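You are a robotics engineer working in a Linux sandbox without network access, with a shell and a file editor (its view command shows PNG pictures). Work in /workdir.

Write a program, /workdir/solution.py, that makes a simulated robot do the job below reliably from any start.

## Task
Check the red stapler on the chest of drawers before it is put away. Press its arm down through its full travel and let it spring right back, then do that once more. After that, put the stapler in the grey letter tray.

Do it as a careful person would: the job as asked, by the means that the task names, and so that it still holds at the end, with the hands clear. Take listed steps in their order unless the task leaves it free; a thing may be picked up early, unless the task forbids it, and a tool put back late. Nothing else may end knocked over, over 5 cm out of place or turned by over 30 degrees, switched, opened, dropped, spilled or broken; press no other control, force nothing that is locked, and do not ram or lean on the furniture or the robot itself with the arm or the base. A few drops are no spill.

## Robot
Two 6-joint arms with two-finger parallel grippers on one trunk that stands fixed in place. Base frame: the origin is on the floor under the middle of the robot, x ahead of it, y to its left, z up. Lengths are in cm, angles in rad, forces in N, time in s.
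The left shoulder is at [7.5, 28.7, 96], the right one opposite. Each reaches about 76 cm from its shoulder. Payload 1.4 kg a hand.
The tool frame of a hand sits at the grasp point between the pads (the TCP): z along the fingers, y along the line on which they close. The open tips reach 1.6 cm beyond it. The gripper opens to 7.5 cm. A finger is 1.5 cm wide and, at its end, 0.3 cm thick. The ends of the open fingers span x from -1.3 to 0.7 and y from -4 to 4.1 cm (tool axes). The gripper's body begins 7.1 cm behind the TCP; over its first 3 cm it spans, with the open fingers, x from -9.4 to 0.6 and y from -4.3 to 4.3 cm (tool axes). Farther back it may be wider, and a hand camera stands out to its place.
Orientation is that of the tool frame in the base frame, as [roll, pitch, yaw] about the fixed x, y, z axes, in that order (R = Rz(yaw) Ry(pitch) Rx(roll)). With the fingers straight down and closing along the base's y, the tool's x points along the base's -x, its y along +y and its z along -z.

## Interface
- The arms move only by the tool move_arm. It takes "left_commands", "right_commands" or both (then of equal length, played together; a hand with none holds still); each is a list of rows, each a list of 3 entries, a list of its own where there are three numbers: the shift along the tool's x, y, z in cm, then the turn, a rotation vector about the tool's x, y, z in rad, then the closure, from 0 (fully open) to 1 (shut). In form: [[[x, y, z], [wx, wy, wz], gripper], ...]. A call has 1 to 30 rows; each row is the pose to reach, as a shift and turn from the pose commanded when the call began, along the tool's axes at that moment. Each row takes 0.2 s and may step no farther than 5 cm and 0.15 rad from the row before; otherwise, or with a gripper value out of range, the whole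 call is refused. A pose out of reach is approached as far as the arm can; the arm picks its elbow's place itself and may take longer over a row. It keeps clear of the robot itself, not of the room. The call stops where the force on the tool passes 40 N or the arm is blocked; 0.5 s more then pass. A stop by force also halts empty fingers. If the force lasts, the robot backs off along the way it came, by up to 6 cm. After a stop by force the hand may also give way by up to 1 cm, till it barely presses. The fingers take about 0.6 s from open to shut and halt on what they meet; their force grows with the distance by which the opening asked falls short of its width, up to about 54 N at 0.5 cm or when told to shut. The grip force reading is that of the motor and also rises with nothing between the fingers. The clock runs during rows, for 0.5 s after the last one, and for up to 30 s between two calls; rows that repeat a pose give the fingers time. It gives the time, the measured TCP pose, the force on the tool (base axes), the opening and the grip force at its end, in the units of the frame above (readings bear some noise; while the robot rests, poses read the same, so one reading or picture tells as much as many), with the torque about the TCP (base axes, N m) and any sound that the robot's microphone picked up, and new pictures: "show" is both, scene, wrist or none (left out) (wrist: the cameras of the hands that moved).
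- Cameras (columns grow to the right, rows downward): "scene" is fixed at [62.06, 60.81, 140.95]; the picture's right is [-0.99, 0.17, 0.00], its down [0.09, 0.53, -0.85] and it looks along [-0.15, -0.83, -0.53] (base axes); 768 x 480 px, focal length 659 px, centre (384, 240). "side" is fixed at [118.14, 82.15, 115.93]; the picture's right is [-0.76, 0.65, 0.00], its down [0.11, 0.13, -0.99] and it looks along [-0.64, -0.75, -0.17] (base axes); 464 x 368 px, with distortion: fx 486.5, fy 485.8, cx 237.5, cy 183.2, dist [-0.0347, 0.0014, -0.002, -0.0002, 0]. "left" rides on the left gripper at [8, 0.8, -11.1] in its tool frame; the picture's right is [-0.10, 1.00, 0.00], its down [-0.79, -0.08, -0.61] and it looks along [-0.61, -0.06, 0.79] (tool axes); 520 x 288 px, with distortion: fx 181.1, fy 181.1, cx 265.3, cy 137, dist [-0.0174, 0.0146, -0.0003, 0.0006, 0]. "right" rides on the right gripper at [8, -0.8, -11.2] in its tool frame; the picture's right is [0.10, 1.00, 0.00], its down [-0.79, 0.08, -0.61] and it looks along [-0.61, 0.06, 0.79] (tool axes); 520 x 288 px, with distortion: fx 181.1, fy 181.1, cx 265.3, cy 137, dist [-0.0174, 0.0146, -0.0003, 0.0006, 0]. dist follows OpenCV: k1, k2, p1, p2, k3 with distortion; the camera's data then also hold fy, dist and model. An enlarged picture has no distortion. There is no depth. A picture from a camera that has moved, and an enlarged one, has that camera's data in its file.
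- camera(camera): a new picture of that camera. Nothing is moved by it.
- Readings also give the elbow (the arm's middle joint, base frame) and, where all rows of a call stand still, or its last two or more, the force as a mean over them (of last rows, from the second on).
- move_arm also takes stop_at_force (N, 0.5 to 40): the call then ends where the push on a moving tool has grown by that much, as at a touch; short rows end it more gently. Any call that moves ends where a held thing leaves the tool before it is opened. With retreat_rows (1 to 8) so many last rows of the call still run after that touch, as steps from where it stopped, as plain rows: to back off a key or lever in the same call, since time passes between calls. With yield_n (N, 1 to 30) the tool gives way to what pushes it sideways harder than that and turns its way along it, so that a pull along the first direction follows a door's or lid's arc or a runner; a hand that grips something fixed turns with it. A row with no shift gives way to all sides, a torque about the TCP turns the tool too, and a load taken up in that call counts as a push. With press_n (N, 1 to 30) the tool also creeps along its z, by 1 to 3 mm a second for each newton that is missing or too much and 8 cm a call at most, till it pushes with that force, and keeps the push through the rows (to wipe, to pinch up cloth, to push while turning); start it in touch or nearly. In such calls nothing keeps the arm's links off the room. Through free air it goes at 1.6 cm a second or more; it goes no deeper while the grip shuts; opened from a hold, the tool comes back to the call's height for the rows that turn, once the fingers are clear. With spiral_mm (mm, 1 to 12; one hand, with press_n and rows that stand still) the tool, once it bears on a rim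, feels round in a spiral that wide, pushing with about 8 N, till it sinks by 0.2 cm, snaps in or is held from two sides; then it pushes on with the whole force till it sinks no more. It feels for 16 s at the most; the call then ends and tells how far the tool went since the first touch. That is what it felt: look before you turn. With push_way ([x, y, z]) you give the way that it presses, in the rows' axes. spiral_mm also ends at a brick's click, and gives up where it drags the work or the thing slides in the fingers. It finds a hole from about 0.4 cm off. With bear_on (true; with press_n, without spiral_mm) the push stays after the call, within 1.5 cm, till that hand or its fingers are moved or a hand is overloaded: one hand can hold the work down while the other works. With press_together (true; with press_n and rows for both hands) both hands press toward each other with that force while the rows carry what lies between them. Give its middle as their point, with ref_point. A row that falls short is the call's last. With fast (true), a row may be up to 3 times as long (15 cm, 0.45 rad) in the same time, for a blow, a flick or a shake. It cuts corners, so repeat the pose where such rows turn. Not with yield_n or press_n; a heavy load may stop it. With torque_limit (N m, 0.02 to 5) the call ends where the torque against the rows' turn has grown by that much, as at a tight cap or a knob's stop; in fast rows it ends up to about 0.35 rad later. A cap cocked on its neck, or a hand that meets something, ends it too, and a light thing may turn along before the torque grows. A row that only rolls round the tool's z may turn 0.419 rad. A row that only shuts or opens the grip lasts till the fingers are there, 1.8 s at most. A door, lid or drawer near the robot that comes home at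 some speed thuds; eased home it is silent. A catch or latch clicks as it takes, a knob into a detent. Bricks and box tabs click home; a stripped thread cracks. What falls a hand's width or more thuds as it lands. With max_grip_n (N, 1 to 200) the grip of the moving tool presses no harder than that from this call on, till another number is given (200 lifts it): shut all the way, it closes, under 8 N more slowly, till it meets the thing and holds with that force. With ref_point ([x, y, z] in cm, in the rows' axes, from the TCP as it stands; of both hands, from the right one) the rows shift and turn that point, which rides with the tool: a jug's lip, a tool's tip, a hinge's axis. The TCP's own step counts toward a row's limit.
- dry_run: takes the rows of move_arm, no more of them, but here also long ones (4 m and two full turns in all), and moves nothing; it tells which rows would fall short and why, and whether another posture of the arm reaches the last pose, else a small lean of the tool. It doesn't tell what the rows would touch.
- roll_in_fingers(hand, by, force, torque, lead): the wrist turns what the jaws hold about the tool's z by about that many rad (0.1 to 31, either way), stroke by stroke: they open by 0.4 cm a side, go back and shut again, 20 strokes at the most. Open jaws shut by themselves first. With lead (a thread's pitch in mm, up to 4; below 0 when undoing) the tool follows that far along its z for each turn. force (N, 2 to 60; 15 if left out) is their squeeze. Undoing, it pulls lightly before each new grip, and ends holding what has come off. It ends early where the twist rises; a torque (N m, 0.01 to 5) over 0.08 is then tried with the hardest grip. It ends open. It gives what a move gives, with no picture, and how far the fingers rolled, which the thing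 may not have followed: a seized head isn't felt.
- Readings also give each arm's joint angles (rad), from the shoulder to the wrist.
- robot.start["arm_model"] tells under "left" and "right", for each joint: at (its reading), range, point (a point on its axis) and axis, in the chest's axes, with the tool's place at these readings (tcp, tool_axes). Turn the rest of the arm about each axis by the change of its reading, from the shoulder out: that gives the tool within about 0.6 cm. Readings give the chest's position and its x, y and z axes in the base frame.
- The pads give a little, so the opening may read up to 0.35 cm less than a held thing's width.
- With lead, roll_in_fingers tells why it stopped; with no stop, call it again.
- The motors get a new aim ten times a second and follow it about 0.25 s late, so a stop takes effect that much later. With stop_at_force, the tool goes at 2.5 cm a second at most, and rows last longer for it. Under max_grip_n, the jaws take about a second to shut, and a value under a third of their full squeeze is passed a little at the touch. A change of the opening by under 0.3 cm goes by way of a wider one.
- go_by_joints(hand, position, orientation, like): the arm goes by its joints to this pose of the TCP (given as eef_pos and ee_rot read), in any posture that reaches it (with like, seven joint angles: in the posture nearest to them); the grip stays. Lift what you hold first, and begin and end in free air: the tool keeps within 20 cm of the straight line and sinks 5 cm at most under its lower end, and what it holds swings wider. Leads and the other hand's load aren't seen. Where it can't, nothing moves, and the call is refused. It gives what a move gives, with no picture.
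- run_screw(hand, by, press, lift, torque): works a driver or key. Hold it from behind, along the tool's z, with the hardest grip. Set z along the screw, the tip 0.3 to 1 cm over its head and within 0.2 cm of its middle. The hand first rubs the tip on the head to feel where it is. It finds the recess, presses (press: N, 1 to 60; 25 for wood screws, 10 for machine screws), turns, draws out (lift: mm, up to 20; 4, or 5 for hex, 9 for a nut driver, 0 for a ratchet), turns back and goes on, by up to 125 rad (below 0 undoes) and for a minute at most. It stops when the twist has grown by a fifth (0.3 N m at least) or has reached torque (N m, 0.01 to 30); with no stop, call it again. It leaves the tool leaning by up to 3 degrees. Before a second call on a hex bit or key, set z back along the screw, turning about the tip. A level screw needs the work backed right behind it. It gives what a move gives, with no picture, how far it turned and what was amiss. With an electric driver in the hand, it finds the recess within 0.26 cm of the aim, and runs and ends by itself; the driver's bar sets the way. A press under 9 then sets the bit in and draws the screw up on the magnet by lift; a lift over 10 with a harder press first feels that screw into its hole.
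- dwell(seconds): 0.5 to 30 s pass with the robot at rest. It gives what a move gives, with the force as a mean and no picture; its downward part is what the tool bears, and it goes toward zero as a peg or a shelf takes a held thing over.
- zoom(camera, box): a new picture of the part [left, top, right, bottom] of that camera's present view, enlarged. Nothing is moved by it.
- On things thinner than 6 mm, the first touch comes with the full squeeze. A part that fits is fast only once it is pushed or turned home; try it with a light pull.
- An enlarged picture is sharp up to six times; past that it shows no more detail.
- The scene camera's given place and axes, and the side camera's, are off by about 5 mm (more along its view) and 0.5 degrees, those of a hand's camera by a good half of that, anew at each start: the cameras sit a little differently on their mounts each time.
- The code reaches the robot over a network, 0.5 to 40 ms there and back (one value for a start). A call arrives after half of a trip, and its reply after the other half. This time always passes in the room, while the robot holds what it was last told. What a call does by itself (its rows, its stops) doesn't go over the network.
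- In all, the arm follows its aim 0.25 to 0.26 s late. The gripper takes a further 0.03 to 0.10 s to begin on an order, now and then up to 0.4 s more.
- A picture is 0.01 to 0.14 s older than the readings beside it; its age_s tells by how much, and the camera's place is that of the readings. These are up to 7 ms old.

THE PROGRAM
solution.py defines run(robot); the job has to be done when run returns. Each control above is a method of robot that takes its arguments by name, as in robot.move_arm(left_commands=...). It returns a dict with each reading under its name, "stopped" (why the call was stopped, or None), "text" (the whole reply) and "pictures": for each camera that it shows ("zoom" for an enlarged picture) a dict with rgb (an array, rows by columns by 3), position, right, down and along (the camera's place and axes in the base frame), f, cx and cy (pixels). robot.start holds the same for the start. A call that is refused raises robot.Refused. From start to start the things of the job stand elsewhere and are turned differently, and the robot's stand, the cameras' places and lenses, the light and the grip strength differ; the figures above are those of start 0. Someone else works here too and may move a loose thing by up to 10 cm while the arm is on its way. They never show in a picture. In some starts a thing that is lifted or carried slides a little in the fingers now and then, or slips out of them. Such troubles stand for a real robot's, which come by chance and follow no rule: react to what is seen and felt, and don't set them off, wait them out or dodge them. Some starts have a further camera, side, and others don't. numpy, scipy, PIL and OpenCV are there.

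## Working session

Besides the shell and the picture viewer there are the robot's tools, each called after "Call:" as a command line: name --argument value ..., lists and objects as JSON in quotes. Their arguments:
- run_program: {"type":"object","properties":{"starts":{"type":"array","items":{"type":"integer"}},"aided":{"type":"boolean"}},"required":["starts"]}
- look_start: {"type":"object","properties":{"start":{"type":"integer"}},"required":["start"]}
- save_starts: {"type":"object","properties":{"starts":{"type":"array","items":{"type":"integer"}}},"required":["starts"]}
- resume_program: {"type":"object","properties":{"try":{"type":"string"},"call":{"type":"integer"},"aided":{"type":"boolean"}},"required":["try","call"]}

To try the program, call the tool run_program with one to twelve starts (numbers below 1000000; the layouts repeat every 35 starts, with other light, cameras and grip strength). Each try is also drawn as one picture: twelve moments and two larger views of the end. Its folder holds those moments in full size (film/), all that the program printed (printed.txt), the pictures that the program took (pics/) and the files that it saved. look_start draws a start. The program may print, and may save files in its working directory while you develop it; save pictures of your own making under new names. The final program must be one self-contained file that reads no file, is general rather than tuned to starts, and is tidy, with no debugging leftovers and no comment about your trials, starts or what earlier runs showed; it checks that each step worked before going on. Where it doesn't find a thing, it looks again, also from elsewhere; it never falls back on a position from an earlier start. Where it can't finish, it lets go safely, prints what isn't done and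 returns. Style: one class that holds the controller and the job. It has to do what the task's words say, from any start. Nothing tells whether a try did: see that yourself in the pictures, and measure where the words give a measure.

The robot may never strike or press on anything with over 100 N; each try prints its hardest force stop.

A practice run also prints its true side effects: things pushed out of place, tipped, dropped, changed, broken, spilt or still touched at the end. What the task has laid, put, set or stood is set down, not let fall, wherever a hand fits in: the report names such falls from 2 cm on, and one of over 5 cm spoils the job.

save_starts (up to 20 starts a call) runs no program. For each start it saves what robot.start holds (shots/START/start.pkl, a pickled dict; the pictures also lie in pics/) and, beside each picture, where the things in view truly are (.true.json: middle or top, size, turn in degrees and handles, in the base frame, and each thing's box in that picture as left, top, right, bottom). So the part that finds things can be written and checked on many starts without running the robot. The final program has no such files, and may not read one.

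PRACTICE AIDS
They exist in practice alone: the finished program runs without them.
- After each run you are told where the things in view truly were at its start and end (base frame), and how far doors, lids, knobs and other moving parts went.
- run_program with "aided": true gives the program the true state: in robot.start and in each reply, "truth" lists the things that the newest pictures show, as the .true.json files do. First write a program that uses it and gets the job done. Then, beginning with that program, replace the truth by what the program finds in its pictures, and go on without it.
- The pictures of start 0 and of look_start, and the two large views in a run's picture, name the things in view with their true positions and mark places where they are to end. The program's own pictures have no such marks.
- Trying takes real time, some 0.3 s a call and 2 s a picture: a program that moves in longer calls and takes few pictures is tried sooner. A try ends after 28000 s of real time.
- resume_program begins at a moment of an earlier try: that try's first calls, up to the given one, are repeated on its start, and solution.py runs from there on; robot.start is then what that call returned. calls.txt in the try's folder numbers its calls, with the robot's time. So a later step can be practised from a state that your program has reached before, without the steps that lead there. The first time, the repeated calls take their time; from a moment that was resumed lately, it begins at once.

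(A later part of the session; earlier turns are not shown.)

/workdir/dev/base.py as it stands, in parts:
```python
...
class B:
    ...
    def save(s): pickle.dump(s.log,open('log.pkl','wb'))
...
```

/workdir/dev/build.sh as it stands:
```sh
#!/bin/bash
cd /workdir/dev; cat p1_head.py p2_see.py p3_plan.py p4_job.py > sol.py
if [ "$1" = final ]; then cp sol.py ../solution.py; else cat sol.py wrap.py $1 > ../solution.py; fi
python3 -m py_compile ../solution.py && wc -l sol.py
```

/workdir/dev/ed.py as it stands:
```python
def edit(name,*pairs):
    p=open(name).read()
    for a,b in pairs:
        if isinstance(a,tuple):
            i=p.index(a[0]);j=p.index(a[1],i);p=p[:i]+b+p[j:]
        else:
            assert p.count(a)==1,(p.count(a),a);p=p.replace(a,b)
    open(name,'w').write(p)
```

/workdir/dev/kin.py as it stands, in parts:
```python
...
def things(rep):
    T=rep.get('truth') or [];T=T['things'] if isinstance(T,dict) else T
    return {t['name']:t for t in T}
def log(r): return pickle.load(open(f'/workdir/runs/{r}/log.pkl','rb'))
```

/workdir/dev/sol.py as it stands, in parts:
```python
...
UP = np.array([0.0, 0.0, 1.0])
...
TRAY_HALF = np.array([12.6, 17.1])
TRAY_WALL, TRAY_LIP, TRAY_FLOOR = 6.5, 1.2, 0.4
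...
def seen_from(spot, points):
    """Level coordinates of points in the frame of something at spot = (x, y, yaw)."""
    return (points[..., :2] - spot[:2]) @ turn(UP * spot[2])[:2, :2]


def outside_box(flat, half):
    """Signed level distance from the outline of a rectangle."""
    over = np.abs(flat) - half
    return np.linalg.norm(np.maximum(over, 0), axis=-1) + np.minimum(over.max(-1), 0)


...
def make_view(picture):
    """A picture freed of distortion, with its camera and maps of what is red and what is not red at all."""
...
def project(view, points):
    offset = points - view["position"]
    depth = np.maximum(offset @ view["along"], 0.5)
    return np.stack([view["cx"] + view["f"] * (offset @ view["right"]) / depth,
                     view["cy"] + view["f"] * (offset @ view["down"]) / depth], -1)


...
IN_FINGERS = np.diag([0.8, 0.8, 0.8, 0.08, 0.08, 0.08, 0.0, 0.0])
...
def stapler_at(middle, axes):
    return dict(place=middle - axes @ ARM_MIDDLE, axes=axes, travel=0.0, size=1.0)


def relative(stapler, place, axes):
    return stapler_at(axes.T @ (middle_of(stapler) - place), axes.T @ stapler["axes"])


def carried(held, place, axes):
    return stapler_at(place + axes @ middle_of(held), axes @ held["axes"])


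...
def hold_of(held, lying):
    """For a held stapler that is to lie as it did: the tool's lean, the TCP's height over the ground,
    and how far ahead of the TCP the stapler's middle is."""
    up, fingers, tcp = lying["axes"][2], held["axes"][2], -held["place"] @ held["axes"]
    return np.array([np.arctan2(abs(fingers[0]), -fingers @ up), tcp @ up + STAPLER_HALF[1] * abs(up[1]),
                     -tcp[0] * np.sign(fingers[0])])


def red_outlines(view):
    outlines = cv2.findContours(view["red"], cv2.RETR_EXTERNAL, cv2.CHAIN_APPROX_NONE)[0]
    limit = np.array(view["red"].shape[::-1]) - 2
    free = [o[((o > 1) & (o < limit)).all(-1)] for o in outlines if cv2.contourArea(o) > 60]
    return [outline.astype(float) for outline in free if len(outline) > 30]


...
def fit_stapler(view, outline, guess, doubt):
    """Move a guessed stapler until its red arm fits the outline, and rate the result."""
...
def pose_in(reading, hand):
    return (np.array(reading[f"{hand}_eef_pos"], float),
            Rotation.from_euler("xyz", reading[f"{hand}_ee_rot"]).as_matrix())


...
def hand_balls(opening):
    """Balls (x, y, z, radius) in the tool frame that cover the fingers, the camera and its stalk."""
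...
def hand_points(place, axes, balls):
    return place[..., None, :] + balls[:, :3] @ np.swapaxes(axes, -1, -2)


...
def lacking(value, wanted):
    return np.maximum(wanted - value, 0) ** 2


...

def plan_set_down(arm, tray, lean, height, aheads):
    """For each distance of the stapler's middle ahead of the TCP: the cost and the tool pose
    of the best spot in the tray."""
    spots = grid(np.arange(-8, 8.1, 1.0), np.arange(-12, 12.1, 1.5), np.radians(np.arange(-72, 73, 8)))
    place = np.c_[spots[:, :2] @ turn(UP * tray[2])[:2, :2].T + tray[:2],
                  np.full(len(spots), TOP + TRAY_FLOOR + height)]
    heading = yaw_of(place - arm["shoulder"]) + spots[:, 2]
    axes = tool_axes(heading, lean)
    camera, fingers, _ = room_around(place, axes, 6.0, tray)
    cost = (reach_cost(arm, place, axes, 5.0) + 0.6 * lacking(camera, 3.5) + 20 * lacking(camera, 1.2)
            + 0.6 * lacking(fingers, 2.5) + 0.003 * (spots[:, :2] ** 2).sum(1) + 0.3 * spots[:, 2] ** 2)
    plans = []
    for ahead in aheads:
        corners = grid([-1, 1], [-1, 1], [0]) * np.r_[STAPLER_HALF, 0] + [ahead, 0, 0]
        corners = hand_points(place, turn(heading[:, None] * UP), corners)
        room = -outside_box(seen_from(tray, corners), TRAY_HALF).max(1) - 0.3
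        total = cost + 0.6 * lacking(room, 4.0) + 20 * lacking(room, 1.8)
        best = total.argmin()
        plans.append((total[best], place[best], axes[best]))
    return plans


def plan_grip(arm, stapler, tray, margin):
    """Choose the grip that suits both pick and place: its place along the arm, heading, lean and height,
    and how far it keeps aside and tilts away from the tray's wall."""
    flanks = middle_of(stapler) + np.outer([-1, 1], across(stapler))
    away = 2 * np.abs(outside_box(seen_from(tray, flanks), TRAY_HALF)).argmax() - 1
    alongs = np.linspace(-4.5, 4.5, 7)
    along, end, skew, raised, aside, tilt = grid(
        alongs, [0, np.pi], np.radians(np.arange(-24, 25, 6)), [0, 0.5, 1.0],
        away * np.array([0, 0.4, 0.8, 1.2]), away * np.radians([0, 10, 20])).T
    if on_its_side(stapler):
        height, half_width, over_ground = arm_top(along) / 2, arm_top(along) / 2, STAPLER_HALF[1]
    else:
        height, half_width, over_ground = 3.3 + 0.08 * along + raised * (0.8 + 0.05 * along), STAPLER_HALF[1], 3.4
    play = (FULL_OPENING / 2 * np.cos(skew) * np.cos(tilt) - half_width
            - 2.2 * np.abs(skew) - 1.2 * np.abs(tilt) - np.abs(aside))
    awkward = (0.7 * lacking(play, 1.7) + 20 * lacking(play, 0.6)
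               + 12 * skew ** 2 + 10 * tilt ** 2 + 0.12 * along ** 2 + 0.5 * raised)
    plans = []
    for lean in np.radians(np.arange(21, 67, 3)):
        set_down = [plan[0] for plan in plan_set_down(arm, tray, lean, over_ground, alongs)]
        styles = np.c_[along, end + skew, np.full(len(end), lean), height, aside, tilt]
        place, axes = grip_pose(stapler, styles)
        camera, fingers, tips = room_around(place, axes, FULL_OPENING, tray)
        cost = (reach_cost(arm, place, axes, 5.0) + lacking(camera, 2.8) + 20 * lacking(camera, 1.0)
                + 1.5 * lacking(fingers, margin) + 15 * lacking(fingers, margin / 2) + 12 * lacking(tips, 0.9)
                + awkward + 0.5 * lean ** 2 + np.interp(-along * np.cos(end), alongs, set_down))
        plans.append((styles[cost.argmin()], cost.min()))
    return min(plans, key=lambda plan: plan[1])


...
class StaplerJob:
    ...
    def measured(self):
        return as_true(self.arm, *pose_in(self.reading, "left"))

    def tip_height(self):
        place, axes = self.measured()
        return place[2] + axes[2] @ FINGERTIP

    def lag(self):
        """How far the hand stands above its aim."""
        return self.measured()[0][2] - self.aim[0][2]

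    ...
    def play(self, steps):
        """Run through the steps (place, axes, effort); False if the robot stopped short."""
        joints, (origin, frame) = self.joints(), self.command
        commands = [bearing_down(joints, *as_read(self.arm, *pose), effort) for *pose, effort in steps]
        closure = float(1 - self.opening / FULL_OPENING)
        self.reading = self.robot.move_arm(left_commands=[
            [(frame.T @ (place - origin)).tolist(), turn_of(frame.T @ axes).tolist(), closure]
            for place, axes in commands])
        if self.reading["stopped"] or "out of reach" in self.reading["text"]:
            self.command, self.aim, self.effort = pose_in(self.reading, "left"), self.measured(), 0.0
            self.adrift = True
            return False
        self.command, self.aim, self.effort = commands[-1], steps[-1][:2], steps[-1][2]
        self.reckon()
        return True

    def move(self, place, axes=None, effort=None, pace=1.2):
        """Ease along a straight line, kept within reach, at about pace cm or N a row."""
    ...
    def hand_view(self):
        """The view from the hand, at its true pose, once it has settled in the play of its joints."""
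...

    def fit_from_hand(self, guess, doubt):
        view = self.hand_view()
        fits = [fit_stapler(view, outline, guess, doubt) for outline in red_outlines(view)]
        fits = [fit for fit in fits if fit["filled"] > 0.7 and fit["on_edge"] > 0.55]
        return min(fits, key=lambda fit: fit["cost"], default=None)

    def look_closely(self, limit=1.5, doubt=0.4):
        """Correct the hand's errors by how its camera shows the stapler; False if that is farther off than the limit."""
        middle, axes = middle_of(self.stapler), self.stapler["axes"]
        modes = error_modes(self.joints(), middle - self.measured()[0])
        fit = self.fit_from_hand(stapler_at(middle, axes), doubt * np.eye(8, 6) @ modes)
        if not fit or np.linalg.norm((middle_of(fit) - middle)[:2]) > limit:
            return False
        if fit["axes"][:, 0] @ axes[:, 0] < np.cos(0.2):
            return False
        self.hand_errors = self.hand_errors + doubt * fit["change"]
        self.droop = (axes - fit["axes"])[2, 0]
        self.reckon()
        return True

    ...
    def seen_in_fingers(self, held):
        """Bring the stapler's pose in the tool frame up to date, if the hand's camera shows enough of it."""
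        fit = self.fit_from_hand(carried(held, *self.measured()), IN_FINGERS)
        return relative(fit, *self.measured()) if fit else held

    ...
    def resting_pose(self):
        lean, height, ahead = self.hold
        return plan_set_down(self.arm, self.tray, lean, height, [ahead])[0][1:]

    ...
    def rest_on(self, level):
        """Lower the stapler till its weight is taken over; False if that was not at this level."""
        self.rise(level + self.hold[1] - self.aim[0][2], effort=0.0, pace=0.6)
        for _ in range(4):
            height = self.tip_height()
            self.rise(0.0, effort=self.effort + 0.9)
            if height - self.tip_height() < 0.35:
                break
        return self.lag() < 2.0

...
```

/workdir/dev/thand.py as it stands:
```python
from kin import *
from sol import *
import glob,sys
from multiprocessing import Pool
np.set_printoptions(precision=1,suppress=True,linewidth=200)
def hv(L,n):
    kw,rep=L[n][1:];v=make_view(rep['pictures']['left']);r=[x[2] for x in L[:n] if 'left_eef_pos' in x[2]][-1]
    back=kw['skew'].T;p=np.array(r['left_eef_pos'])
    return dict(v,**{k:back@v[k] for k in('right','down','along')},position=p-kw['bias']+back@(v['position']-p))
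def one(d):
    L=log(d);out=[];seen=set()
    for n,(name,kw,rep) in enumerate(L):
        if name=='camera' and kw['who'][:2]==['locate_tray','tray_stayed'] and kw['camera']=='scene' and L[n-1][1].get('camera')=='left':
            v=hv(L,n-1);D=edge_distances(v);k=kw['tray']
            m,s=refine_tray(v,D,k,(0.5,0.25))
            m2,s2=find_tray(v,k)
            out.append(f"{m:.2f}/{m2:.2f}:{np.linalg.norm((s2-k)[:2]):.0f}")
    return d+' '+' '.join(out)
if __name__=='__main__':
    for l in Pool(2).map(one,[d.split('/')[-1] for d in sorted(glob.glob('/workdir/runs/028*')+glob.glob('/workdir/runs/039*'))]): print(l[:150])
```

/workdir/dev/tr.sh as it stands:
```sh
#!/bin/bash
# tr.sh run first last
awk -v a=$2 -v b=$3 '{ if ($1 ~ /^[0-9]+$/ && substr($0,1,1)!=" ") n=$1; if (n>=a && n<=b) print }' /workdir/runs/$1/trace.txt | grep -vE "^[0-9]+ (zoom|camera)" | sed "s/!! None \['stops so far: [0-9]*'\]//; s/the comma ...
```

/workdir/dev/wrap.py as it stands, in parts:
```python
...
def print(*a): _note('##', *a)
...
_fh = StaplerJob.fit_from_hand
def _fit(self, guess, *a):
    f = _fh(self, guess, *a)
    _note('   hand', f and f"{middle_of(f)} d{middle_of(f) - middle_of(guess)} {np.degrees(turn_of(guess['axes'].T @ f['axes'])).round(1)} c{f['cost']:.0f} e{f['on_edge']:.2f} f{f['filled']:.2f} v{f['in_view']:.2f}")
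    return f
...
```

```bash
cd /workdir/dev; ./tr.sh 041_start310 44 56 160 | grep -E "far|tray"; ./tr.sh 041_start310 104 141 220 | grep -v "^   hand"; ./tr.sh 041_start310 233 245 260 | grep -v "^   hand"
```

```text
   far [64.69  8.66 80.  ] [ -0.   0. 178.] b17 c10 e0.90 f0.97 v1.04
   far [64.82  8.6  80.  ] [  0.   0. 178.] b17 c2 e1.00 f0.98 v0.99
   far [64.85  8.47 80.01] [  0.   0. 178.] b23 c11 e0.86 f0.94 v0.91
   far [64.68  8.6  80.  ] [  0.   0. 177.] b20 c6 e0.97 f0.98 v0.82
104 103.2 sink_to<grip [61.7   8.54 83.68] e [0.2  0.05 0.81] E0.0 Fz 1.5 w 7.46 T[64.4, 8.4, 81.6] y-2.0 t0 z80.0 a-0.0
   red_share 0.88
109 107.1 set_opening<grip [61.64  8.61 83.63] e [0.2  0.09 0.76] E0.0 Fz 1.6 w 3.51 T[64.4, 8.3, 81.6] y-2.0 t1 z80.0 a0.0
   > grip True 
114 112.4 comes_free [61.47  8.71 85.26] e [ 0.03  0.19 -0.38] E-2.3 Fz -3.6 w 3.53 T[63.8, 8.4, 81.6] y-1.0 t1 z80.0 a-0.0
   > still_held True [0.86 3.64 3.18]
120 117.3 lift_clear<carry [61.65  8.65 93.43] e [ 0.18  0.15 -1.66] E-2.3 Fz -5.3 w 3.53 T[63.6, 8.3, 89.5] y-1.0 t6 z87.1 a-0.0
   > still_held True [0.86 3.64 3.18]
125 124.3 move_over<carry [54.37 -9.87 95.29] e [0.54 0.6  0.2 ] E-2.3 Fz 0.9 w 3.53 T[55.0, -11.8, 91.1] y-62.0 t8 z88.5 a-0.0
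   > still_held True [0.86 3.64 3.18]
131 129.7 carry [ 55.49 -11.25  86.8 ] e [0.05 0.4  0.76] E-2.3 Fz -0.7 w 3.53 T[55.7, -13.2, 82.9] y-63.0 t7 z80.4 a-0.0
   > still_held True [0.86 3.64 3.18]
137 134.5 rest_on<carry [ 55.73 -11.67  86.29] e [ 0.46 -0.16  2.25] E0.0 Fz 3.1 w 3.53 T[56.3, -13.9, 82.6] y-63.0 t5 z80.4 a-0.0
138 135.6 rest_on<carry [ 55.86 -11.79  86.12] e [ 0.58 -0.28  2.1 ] E0.9 Fz 2.0 w 3.53 T[56.4, -14.0, 82.5] y-63.0 t4 z80.4 a-0.0
   > rest_on False 
139 138.9 lift_clear<carry [ 54.07 -10.2   94.26] e [ 0.36  0.17 -0.83] E-2.3 Fz 0.1 w 3.53 T[54.2, -12.3, 90.2] y-63.0 t8 z87.5 a-0.0
233 243.6 lift_clear<withdraw [ 54.05 -11.25  94.33] e [ 0.23  0.12 -0.76] E-2.3 Fz 0.0 w 3.49 T[54.4, -13.0, 89.6] y-56.0 t11 z86.5 a-0.0
   > still_held True [0.86 3.64 3.18]
238 250.0 move_over<put_back [61.09  8.04 94.58] e [-0.55 -0.58 -0.63] E-2.3 Fz -5.9 w 3.49 T[61.9, 7.3, 90.1] y-3.0 t13 z86.9 a-0.0
239 255.7 rest_on<put_back [62.2   8.03 86.52] e [ 0.86 -0.57  2.88] E0.0 Fz 5.4 w 3.49 T[64.0, 7.3, 82.4] y-2.0 t6 z79.9 a-0.0
240 256.9 rest_on<put_back [62.02  8.14 86.29] e [ 0.85 -0.55  2.72] E0.9 Fz 5.7 w 3.49 T[64.0, 7.3, 82.3] y-2.0 t6 z79.9 a-0.0
   > rest_on False 
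241 259.1 set_opening<let_go [62.01  7.99 86.57] e [ 0.84 -0.7   3.  ] E0.9 Fz -0.1 w 6.19 T[63.9, 7.3, 81.6] y-3.0 t0 z80.0 a-0.0 !! None ["left hand out of reach, approached as far as the arm can: row 1 (row 1: the arm can't take that pose from this posture;
242 261.4 let_go<withdraw [60.54  8.89 87.95] e [-1.47  0.9  -5.05] E0.0 Fz -2.4 w 6.19 T[63.9, 7.3, 81.6] y-3.0 t0 z80.0 a-0.0
243 263.3 travel<withdraw [60.62  8.86 94.03] e [-1.41  0.89 -4.97] E0.0 Fz -2.3 w 6.19 T[63.9, 7.3, 81.6] y-3.0 t0 z80.0 a-0.0
244 264.2 regain_command<travel [62.1   7.91 99.65] e   Fz -2.8 w 6.19 T[63.9, 7.3, 81.6] y-3.0 t0 z80.0 a-0.0
245 268.4 travel<withdraw [ 32.22  14.96 102.08] e [ 0.42 -0.01 -0.09] E0.0 Fz -0.1 w 6.19 T[63.9, 7.3, 81.6] y-3.0 t0 z80.0 a-0.0
```

View /workdir/runs/041_start310/film.png

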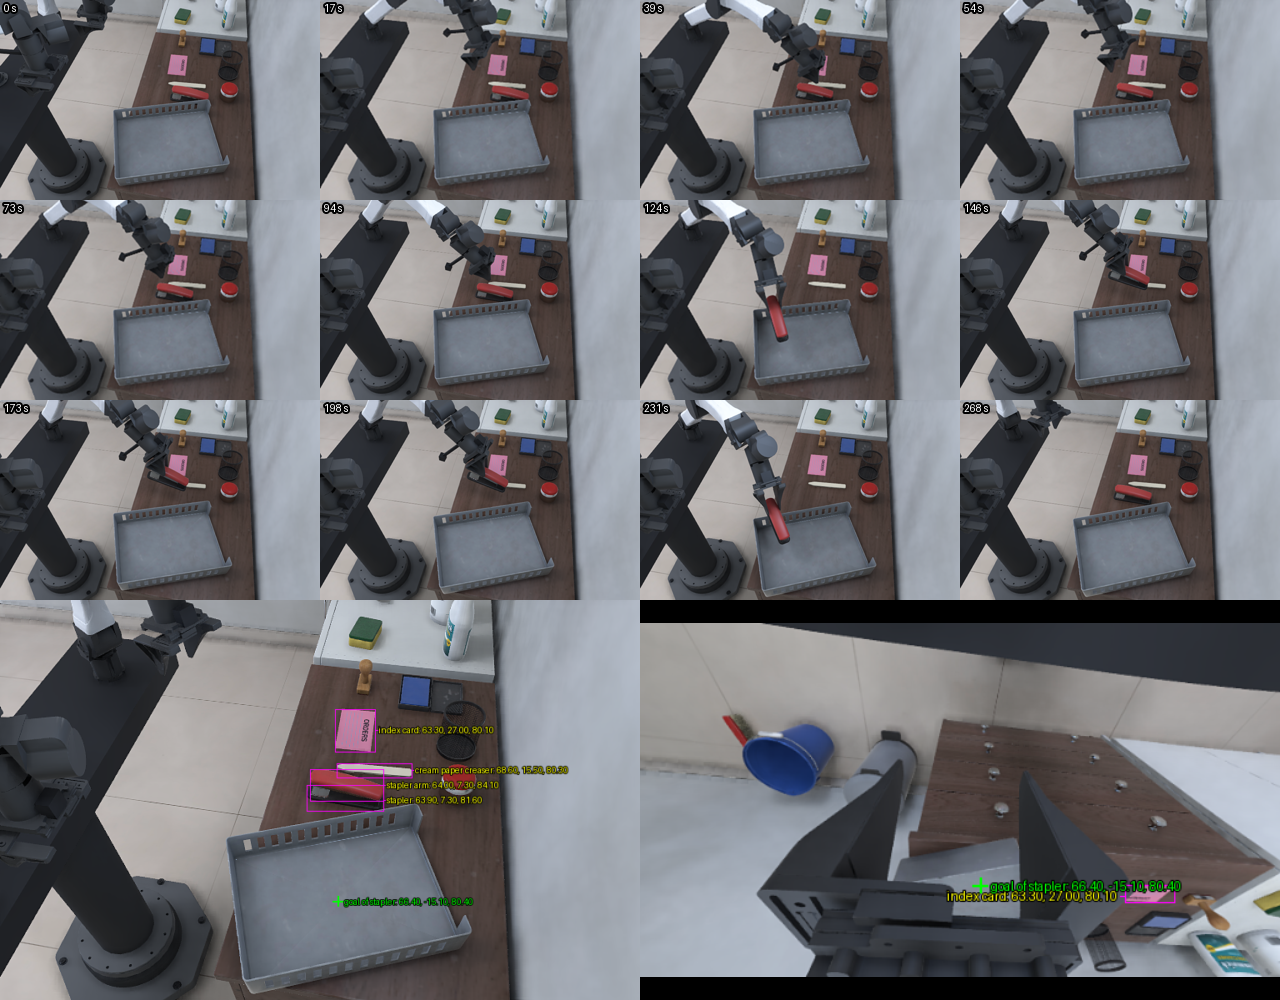

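```bash
cd /workdir/runs; cat > ../dev/rest.sh <<'E'
#!/bin/bash
cd /workdir/runs
for d in "$@"; do for e in $d*; do echo -n "${e#*start}:"; grep -E "rest_on<carry" $e/trace.txt | head -6 | sed -E 's/.* ([-0-9.]+) *\] E([-0-9.]+) Fz.*, ([0-9.]+)\] y.* t([0-9]+) z.*/\1@\3t\4/; s/.* ([-0-9.]+) *\] E.*/\1/' | tr '\n' ' '; echo; done; done | sort -t: -k2 -n -r
E
chmod +x ../dev/rest.sh; ../dev/rest.sh 019 020 027 028 039 040 041 | head -24
```

```text
310:2.25@82.6t5 2.1@82.5t4 2.77@83.0t8 2.66@82.9t8 3.48@83.5t12 3.27@83.4t11 
32:1.4@82.9t7 0.81@82.5t4 0.45@82.3t2 0.02@82.0t1 -0.02@82.0t1 
368:1.26@82.9t7 1.26@82.9t7 
18:0.94@82.6t5 0.89@82.6t5 
14:0.88@82.5t9 0.69@82.4t8 
306:0.86@82.5t4 0.79@82.5t4 
317:0.84@82.0t1 0.8@82.0t1 
148:0.8@82.3t1 0.58@82.1t1 
33:0.71@82.3t3 0.69@82.3t3 
363:0.7@82.4t4 0.7@82.4t3 
302:0.59@82.7t18 0.44@82.7t18 
48:0.56@82.5t4 0.46@82.4t4 
33:0.56@82.1t1 0.51@82.1t1 
312:0.56@82.4t3 0.46@82.4t3 
316:0.48@82.2t4 0.43@82.1t4 
30:0.48@82.2t2 0.39@82.1t1 
150:0.48@82.2t2 0.35@82.1t1 
313:0.47@82.0t0 0.41@82.0t0 
26:0.47@82.2t2 0.42@82.2t2 
15:0.46@82.3t8 0.35@82.2t8 
148:0.45@82.1t1 0.4@82.1t1 
146:0.45@82.2t5 0.37@82.2t5 
27:0.44@82.2t1 0.33@82.1t1 
141:0.44@82.2t2 0.4@82.2t2 
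```

```bash
cd /workdir/dev; python3 - <<'E'
from kin import *
from sol import *
from PIL import Image
np.set_printoptions(precision=1,suppress=True,linewidth=200)
L=log('041_start310');tiles=[]
for n in (109,125,131,138,162,184,208,232,240):
    kw,rep=L[n][1:];p,R=pose_in(rep,'left');p=p-kw['bias'];R=kw['skew'].T@R
    T=things(rep);t=T.get('letter tray') or T['tray'];tr=np.r_[t['centre'][:2],np.radians(t['yaw'])]
    b=hand_balls(3.5);P=hand_points(p,R,b)
    print(n,p,'lean',np.degrees(np.arccos(-R[2,2])).round(),'q',np.array(rep['left_joint angles']).round(2)[[0,1,3,4,5,6]].tolist(),'tray',kw['tray'][:2],tr[:2],'t',T['stapler']['tilt'],T['stapler']['centre'][2],'cam/stalk z',P[:3,2],'beside',outside_box(seen_from(tr,P[:3]),TRAY_HALF))
for n,(name,kw,rep) in enumerate(L):
    if name=='camera' and kw['camera'] in('scene','left') and (134<=n<=136 or 180<=n<=182):
        im=rep['pictures'][kw['camera']]['rgb'];print(n,kw['camera'],im.shape)
        if kw['camera']=='scene':
            c=project(make_view(rep['pictures']['scene']),np.array([53,-7,86.])).astype(int);im=cv2.resize(im[c[1]-72:c[1]+72,c[0]-130:c[0]+130],(520,288),interpolation=cv2.INTER_CUBIC)
        tiles.append(im)
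Image.fromarray(np.vstack([np.hstack(tiles[1:3]),np.hstack(tiles[4:6])])).save('/workdir/pics/a.png')
E
./tr.sh 041_start310 109 186 200 | grep "^   hand"
```

```text
109 [61.6  8.6 83.6] lean 49.0 q [0.45, 0.79, 1.45, 0.02, 1.87, 0.29] tray [ 65.2 -12.5] [ 65. -13.] t 1 81.6 cam/stalk z [84.8 86.4 87.9] beside [14.9 14.2 13.5]
125 [54.4 -9.9 95.3] lean 49.0 q [0.65, 0.86, 0.87, 0.55, 1.25, -0.32] tray [ 65.2 -12.5] [ 65. -13.] t 8 91.1 cam/stalk z [96.6 98.2 99.6] beside [8.4 6.8 5.4]
131 [ 55.5 -11.2  86.8] lean 50.0 q [0.65, 0.96, 1.01, 0.3, 1.22, -0.31] tray [ 65.2 -12.5] [ 65. -13.] t 7 82.9 cam/stalk z [87.9 89.5 91. ] beside [6.8 5.2 3.9]
138 [ 55.9 -11.8  86.1] lean 52.0 q [0.65, 0.99, 1.0, 0.24, 1.21, -0.3] tray [ 65.2 -12.5] [ 65.2 -13.3] t 4 82.5 cam/stalk z [86.7 88.4 89.9] beside [6.5 5.1 3.7]
162 [ 56.  -12.   86.7] lean 53.0 q [0.65, 0.98, 1.01, 0.22, 1.21, -0.3] tray [ 65.2 -12.5] [ 65.7 -14.1] t 8 82.9 cam/stalk z [87.  88.7 90.2] beside [7.5 6.1 4.8]
184 [ 57.  -13.8  87.3] lean 54.0 q [0.69, 1.03, 0.91, 0.23, 1.33, -0.19] tray [ 66. -14.] [ 66.6 -15. ] t 11 83.4 cam/stalk z [87.3 89.  90.6] beside [7.  5.6 4.3]
208 [ 57.  -13.7  87. ] lean 54.0 q [0.69, 1.03, 0.92, 0.22, 1.34, -0.19] tray [ 66. -14.] [ 67.5 -16. ] t 6 82.8 cam/stalk z [87.1 88.8 90.4] beside [8.7 7.3 6. ]
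232 [ 56.9 -13.7  87. ] lean 53.0 q [0.69, 1.03, 0.91, 0.23, 1.33, -0.19] tray [ 66. -14.] [ 67.2 -15.7] t 6 82.8 cam/stalk z [87.2 88.9 90.4] beside [8.4 7.  5.7]
240 [62.   8.1 86.3] lean 52.0 q [0.46, 0.74, 1.46, 0.01, 1.87, 0.3] tray [ 66. -14.] [ 66.4 -15.1] t 6 82.3 cam/stalk z [86.8 88.4 90. ] beside [17.6 16.8 16.2]
135 left (288, 520, 3)
136 scene (480, 768, 3)
181 left (288, 520, 3)
182 scene (480, 768, 3)
   hand [65.12  8.79 83.99] d[ 0.31  0.19 -0.21] [-3.7 -3.   4.3] c8 e0.86 f0.88 v0.56
   hand None
   hand None
   hand None
   hand None
   hand None
   hand None
   hand None
   hand None
   hand [ 57.11 -13.94  94.76] d[ 0.41 -0.34 -0.74] [-0.2 -2.9  2.1] c16 e0.73 f0.86 v0.58
   hand [ 58.51 -16.03  87.37] d[ 0.12 -0.29 -1.17] [ 1.2 -6.4 -0.6] c13 e0.82 f0.85 v0.59Traceback (most recent call last):
  File "<stdin>", line 17, in <module>
    return _nx.concatenate(arrs, 1, dtype=dtype, casting=casting)
           ~~~~~~~~~~~~~~~^^^^^^^^^^^^^^^^^^^^^^^^^^^^^^^^^^^^^^^
ValueError: need at least one array to concatenate
```

View /workdir/pics/a.png

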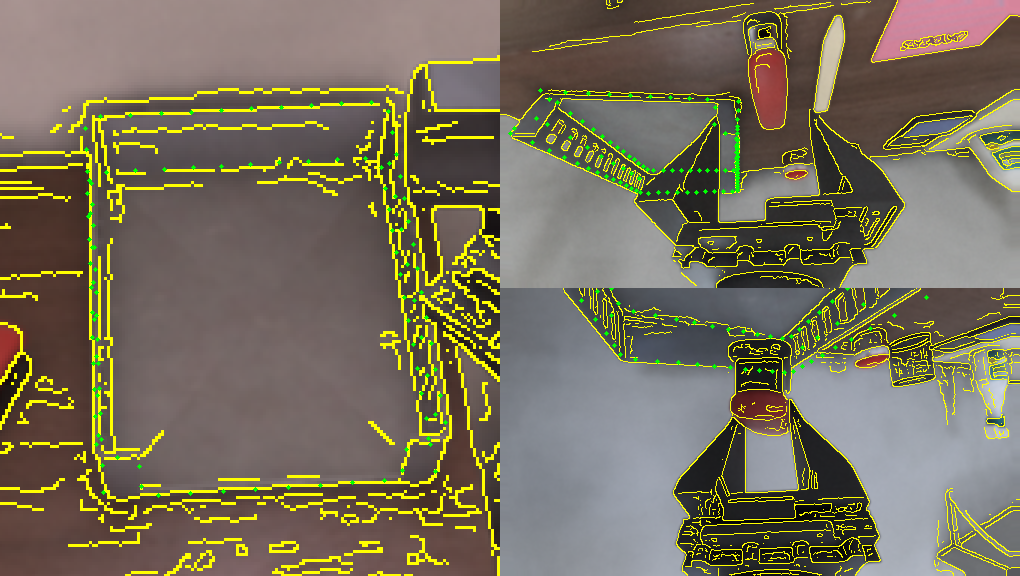

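```bash
cd /workdir/dev; for r in 019 020 027 028 039 040 041; do for e in ../runs/$r*; do c=$(grep -B1 "> still_held True" $e/trace.txt | grep -c "hand None"); [ $c -gt 0 ] && echo -n "${e##*/}:$c "; done; done; echo; python3 - <<'E'
from thand import *
from PIL import Image
L=log('041_start310');tiles=[]
for n in (113,129,135,181):
    v=hv(L,n);im=v['rgb'].clip(0,255).astype(np.uint8)
    im=cv2.resize(im,None,fx=2,fy=2,interpolation=cv2.INTER_CUBIC)
    for o in red_outlines(v):
        for x,y in o[::2]: im[int(y*2+1),int(x*2+1)]=(0,255,0)
    tiles.append(im[:380,380:680])
Image.fromarray(np.hstack(tiles)).save('/workdir/pics/a.png')
E
```

```text
020_start32:5 041_start310:13 
```

View /workdir/pics/a.png

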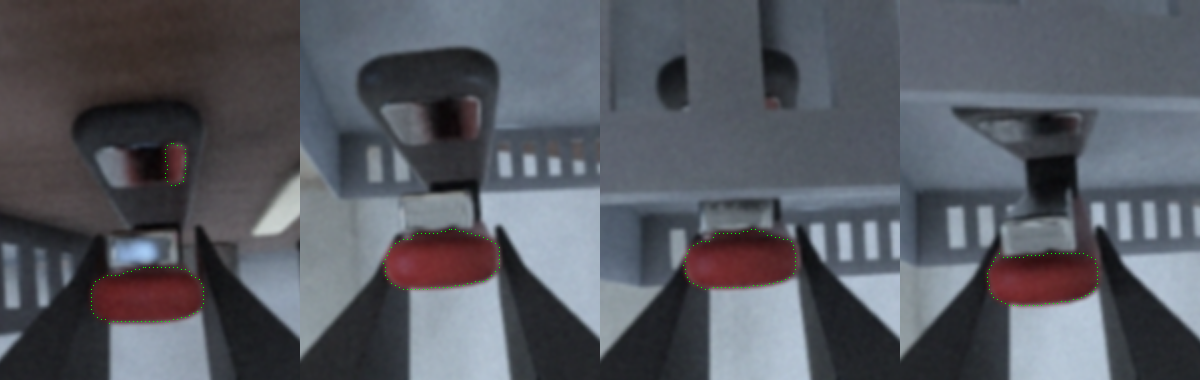

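```bash
cd /workdir/dev; cat > tfing.py <<'E'
from thand import *
def meas(L,n):
    kw=L[n][1];r=[x[2] for x in L[:n] if 'left_eef_pos' in x[2]][-1];p,R=pose_in(r,'left');return p-kw['bias'],kw['skew'].T@R
for r in sys.argv[1:]:
    L=log(r);held=None
    for n,(name,kw,rep) in enumerate(L):
        if name=='camera' and kw['who'][0]=='seen_in_fingers' and L[n+1][0]!='dwell':
            v=hv(L,n);m=meas(L,n)
            if kw['who'][1]=='grip': held=relative(kw['stapler'],*m)
            g=carried(held,*m)
            fits=[fit_stapler(v,o,g,IN_FINGERS) for o in red_outlines(v)];f=min(fits,key=lambda f:f['cost'])
            if kw['who'][1]=='grip': held=relative(f,*m)
            T=things([x[2] for x in L[:n] if 'left_eef_pos' in x[2]][-1]).get('stapler',{})
            h=hold_of(relative(f,*m),kw['stapler'])-hold_of(held,kw['stapler'])
            print(r[-3:],n,f"c{f['cost']:.0f} e{f['on_edge']:.2f} f{f['filled']:.2f}",'slide',round(np.degrees(h[0])),h[1:],'true tcp-z',T and round(m[0][2]-T['centre'][2],1),T.get('tilt'))
E
python3 tfing.py 041_start310 020_start32 | grep -vE "^310 (19|2)"
```

```text
310 113 c8 e0.85 f0.88 slide 0 [0. 0.] true tcp-z 2.0 1
310 118 c37 e0.44 f0.16 slide 7 [ 0.5 -0.9] true tcp-z 3.7 1
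310 124 c43 e0.31 f0.16 slide 8 [ 0.3 -0.5] true tcp-z 4.0 6
310 129 c37 e0.34 f0.13 slide 5 [-0.1 -0.5] true tcp-z 4.0 8
310 135 c34 e0.44 f0.14 slide 5 [-0.1 -0.5] true tcp-z 3.9 7
310 143 c36 e0.39 f0.13 slide 5 [-0.1 -0.5] true tcp-z 4.1 8
310 151 c34 e0.43 f0.13 slide 4 [-0.4 -0.4] true tcp-z 4.2 12
310 158 c35 e0.43 f0.13 slide 4 [-0.4 -0.4] true tcp-z 4.0 11
310 167 c35 e0.40 f0.13 slide 4 [-0.4 -0.5] true tcp-z 4.2 12
310 175 c16 e0.74 f0.88 slide 2 [0.5 0.6] true tcp-z 4.5 17
310 181 c13 e0.82 f0.85 slide 6 [0.7 0.4] true tcp-z 4.2 15
310 189 c8 e0.95 f0.94 slide -4 [ 0.6 -0.6] true tcp-z 4.6 17
```

```bash
cd /workdir/dev; sed -i 's/fits=\[fit_stapler(v,o,g,IN_FINGERS) for o in red_outlines(v)\]/fits=[fit_stapler(v,o,carried(held,m[0]-s*UP,m[1]),IN_FINGERS) for o in red_outlines(v) for s in (0,1.0)]/; s/kw\[.who.\]\[0\]==.seen_in_fingers./kw["who"][0] in ("seen_in_fingers",)/' tfing.py; python3 tfing.py 041_start310 040_start302 041_start308; grep -n "hand None" -B2 -A2 ../runs/020_start32/trace.txt | cut -c1-150 | head -12
```

```text
310 113 c8 e0.85 f0.88 slide 0 [0. 0.] true tcp-z 2.0 1
310 118 c13 e0.77 f0.96 slide 1 [ 1.6 -0.9] true tcp-z 3.7 1
310 124 c20 e0.71 f0.92 slide 7 [ 1.6 -0.3] true tcp-z 4.0 6
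310 129 c9 e0.93 f0.95 slide -1 [ 1.1 -0.9] true tcp-z 4.0 8
310 135 c8 e0.97 f0.95 slide 0 [ 1.1 -0.7] true tcp-z 3.9 7
310 143 c10 e0.89 f0.93 slide 0 [ 1.1 -1. ] true tcp-z 4.1 8
310 151 c9 e0.98 f0.96 slide -2 [ 0.9 -0.6] true tcp-z 4.2 12
310 158 c7 e0.98 f0.95 slide -2 [ 0.8 -0.7] true tcp-z 4.0 11
310 167 c8 e0.99 f0.95 slide -2 [ 0.8 -0.7] true tcp-z 4.2 12
310 175 c13 e0.80 f0.82 slide 8 [0.9 0.2] true tcp-z 4.5 17
310 181 c11 e0.84 f0.84 slide 9 [0.9 0.2] true tcp-z 4.2 15
310 189 c8 e0.95 f0.94 slide -4 [ 0.6 -0.6] true tcp-z 4.6 17
310 197 c9 e0.93 f0.94 slide -4 [ 0.6 -0.1] true tcp-z 4.5 16
310 204 c9 e0.94 f0.95 slide 0 [ 1.4 -0.8] true tcp-z 4.5 10
310 213 c11 e0.86 f0.95 slide 0 [ 1.5 -0.4] true tcp-z 4.8 12
310 221 c10 e0.88 f0.95 slide 0 [ 1.5 -0.5] true tcp-z 4.7 11
310 228 c10 e0.82 f0.96 slide 0 [ 1.5 -0.4] true tcp-z 4.5 9
310 237 c8 e0.97 f0.95 slide 1 [ 1.5 -0.9] true tcp-z 4.8 11
302 95 c17 e0.71 f0.92 slide 0 [0. 0.] true tcp-z 1.9 3
302 100 c12 e0.82 f0.96 slide 7 [0.4 0.1] true tcp-z 2.4 4
302 106 c12 e0.75 f0.93 slide 0 [ 0.  -0.1] true tcp-z 2.4 5
302 111 c17 e0.66 f0.90 slide 0 [-0. -0.] true tcp-z 1.6 18
302 117 c11 e0.82 f0.97 slide 6 [ 0.2 -0.1] true tcp-z 2.1 18
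308 73 c14 e0.76 f0.89 slide 0 [0. 0.] true tcp-z 1.5 4
308 78 c11 e0.81 f0.86 slide 0 [-0.  -0.3] true tcp-z 1.7 2
308 84 c7 e0.97 f0.94 slide 1 [0.  0.6] true tcp-z 1.7 2
308 89 c7 e0.96 f0.94 slide 1 [-0.   0.8] true tcp-z 1.3 3
308 95 c4 e1.00 f0.93 slide -1 [-0.1  1. ] true tcp-z 1.2 3
44-36 camera left look_closely T[70.3, 6.3, 81.6] y-64.0 t0 z80.0 a-0.0
45-38 camera left look_closely T[70.3, 6.3, 81.6] y-64.0 t0 z80.0 a-0.0
46:   hand None
47-   > look_closely False [-0.51  0.55 -0.04] [-0.3 -0.7 -1.4]
48-39 38.9 travel<survey [58.01 19.01 98.09] e [ 0.21  0.09 -0.91] E0.0 Fz -0.4 w 0.0 T[70.3, 6.3, 81.6] y-64.0 t0 z80.0 a-0.0
--
125-109 camera left still_held<grip T[72.3, 6.8, 81.6] y-41.0 t1 z80.0 a0.4
126-111 camera left still_held<grip T[72.3, 6.8, 81.6] y-41.0 t1 z80.0 a0.4
127:   hand None
128-   > still_held True [0.86 3.79 4.38]
129-   > grip True 
--
```

```bash
cd /workdir/dev && python3 - <<'E'
from ed import edit
edit('p4_job.py',
('''    def fit_from_hand(self, guess, doubt):
        view = self.hand_view()
        fits = [fit_stapler(view, outline, guess, doubt) for outline in red_outlines(view)]
''','''    def fit_from_hand(self, guesses, doubt):
        view = self.hand_view()
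        fits = [fit_stapler(view, outline, guess, doubt) for outline in red_outlines(view) for guess in guesses]
'''),
('self.fit_from_hand(stapler_at(middle, axes), ','self.fit_from_hand([stapler_at(middle, axes)], '),
('''        fit = self.fit_from_hand(carried(held, *self.measured()), IN_FINGERS)
''','''        place, axes = self.measured()
        fit = self.fit_from_hand([carried(held, place - sag * UP, axes) for sag in (0.0, 1.0)], IN_FINGERS)
'''),
('''"""Correct the hand's errors by how its camera shows the stapler; False if that is farther off than the limit."""''',
 '''"""Correct the hand's errors by how its camera shows the stapler; False if that is off by over the limit."""'''),
('height, [ahead])[0][1:]','height, [ahead], self.margin)[0][1:]'),
('''                return True
        raise RuntimeError("the stapler could not be brought down''','''                return True
            self.margin += 1.0
        raise RuntimeError("the stapler could not be brought down'''),
('return self.lag() < 2.0','return self.lag() < (TRAY_WALL - TRAY_FLOOR) / 2'))
edit('p3_plan.py',
('def plan_set_down(arm, tray, lean, height, aheads):','def plan_set_down(arm, tray, lean, height, aheads, margin):'),
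('lacking(camera, 3.5)','lacking(camera, margin + 1.7)'),
('lacking(fingers, 2.5)','lacking(fingers, margin + 0.7)'),
('lacking(room, 4.0)','lacking(room, margin + 2.2)'),
('lean, over_ground, alongs)]','lean, over_ground, alongs, margin)]'))
edit('wrap.py',("    f = _fh(self, guess, *a)\n","    f = _fh(self, guess, *a); guess = guess[0]\n"))
E
./build.sh; awk 'length>120{print FILENAME": "FNR": "length}' sol.py
```

```text
1116 sol.py
```

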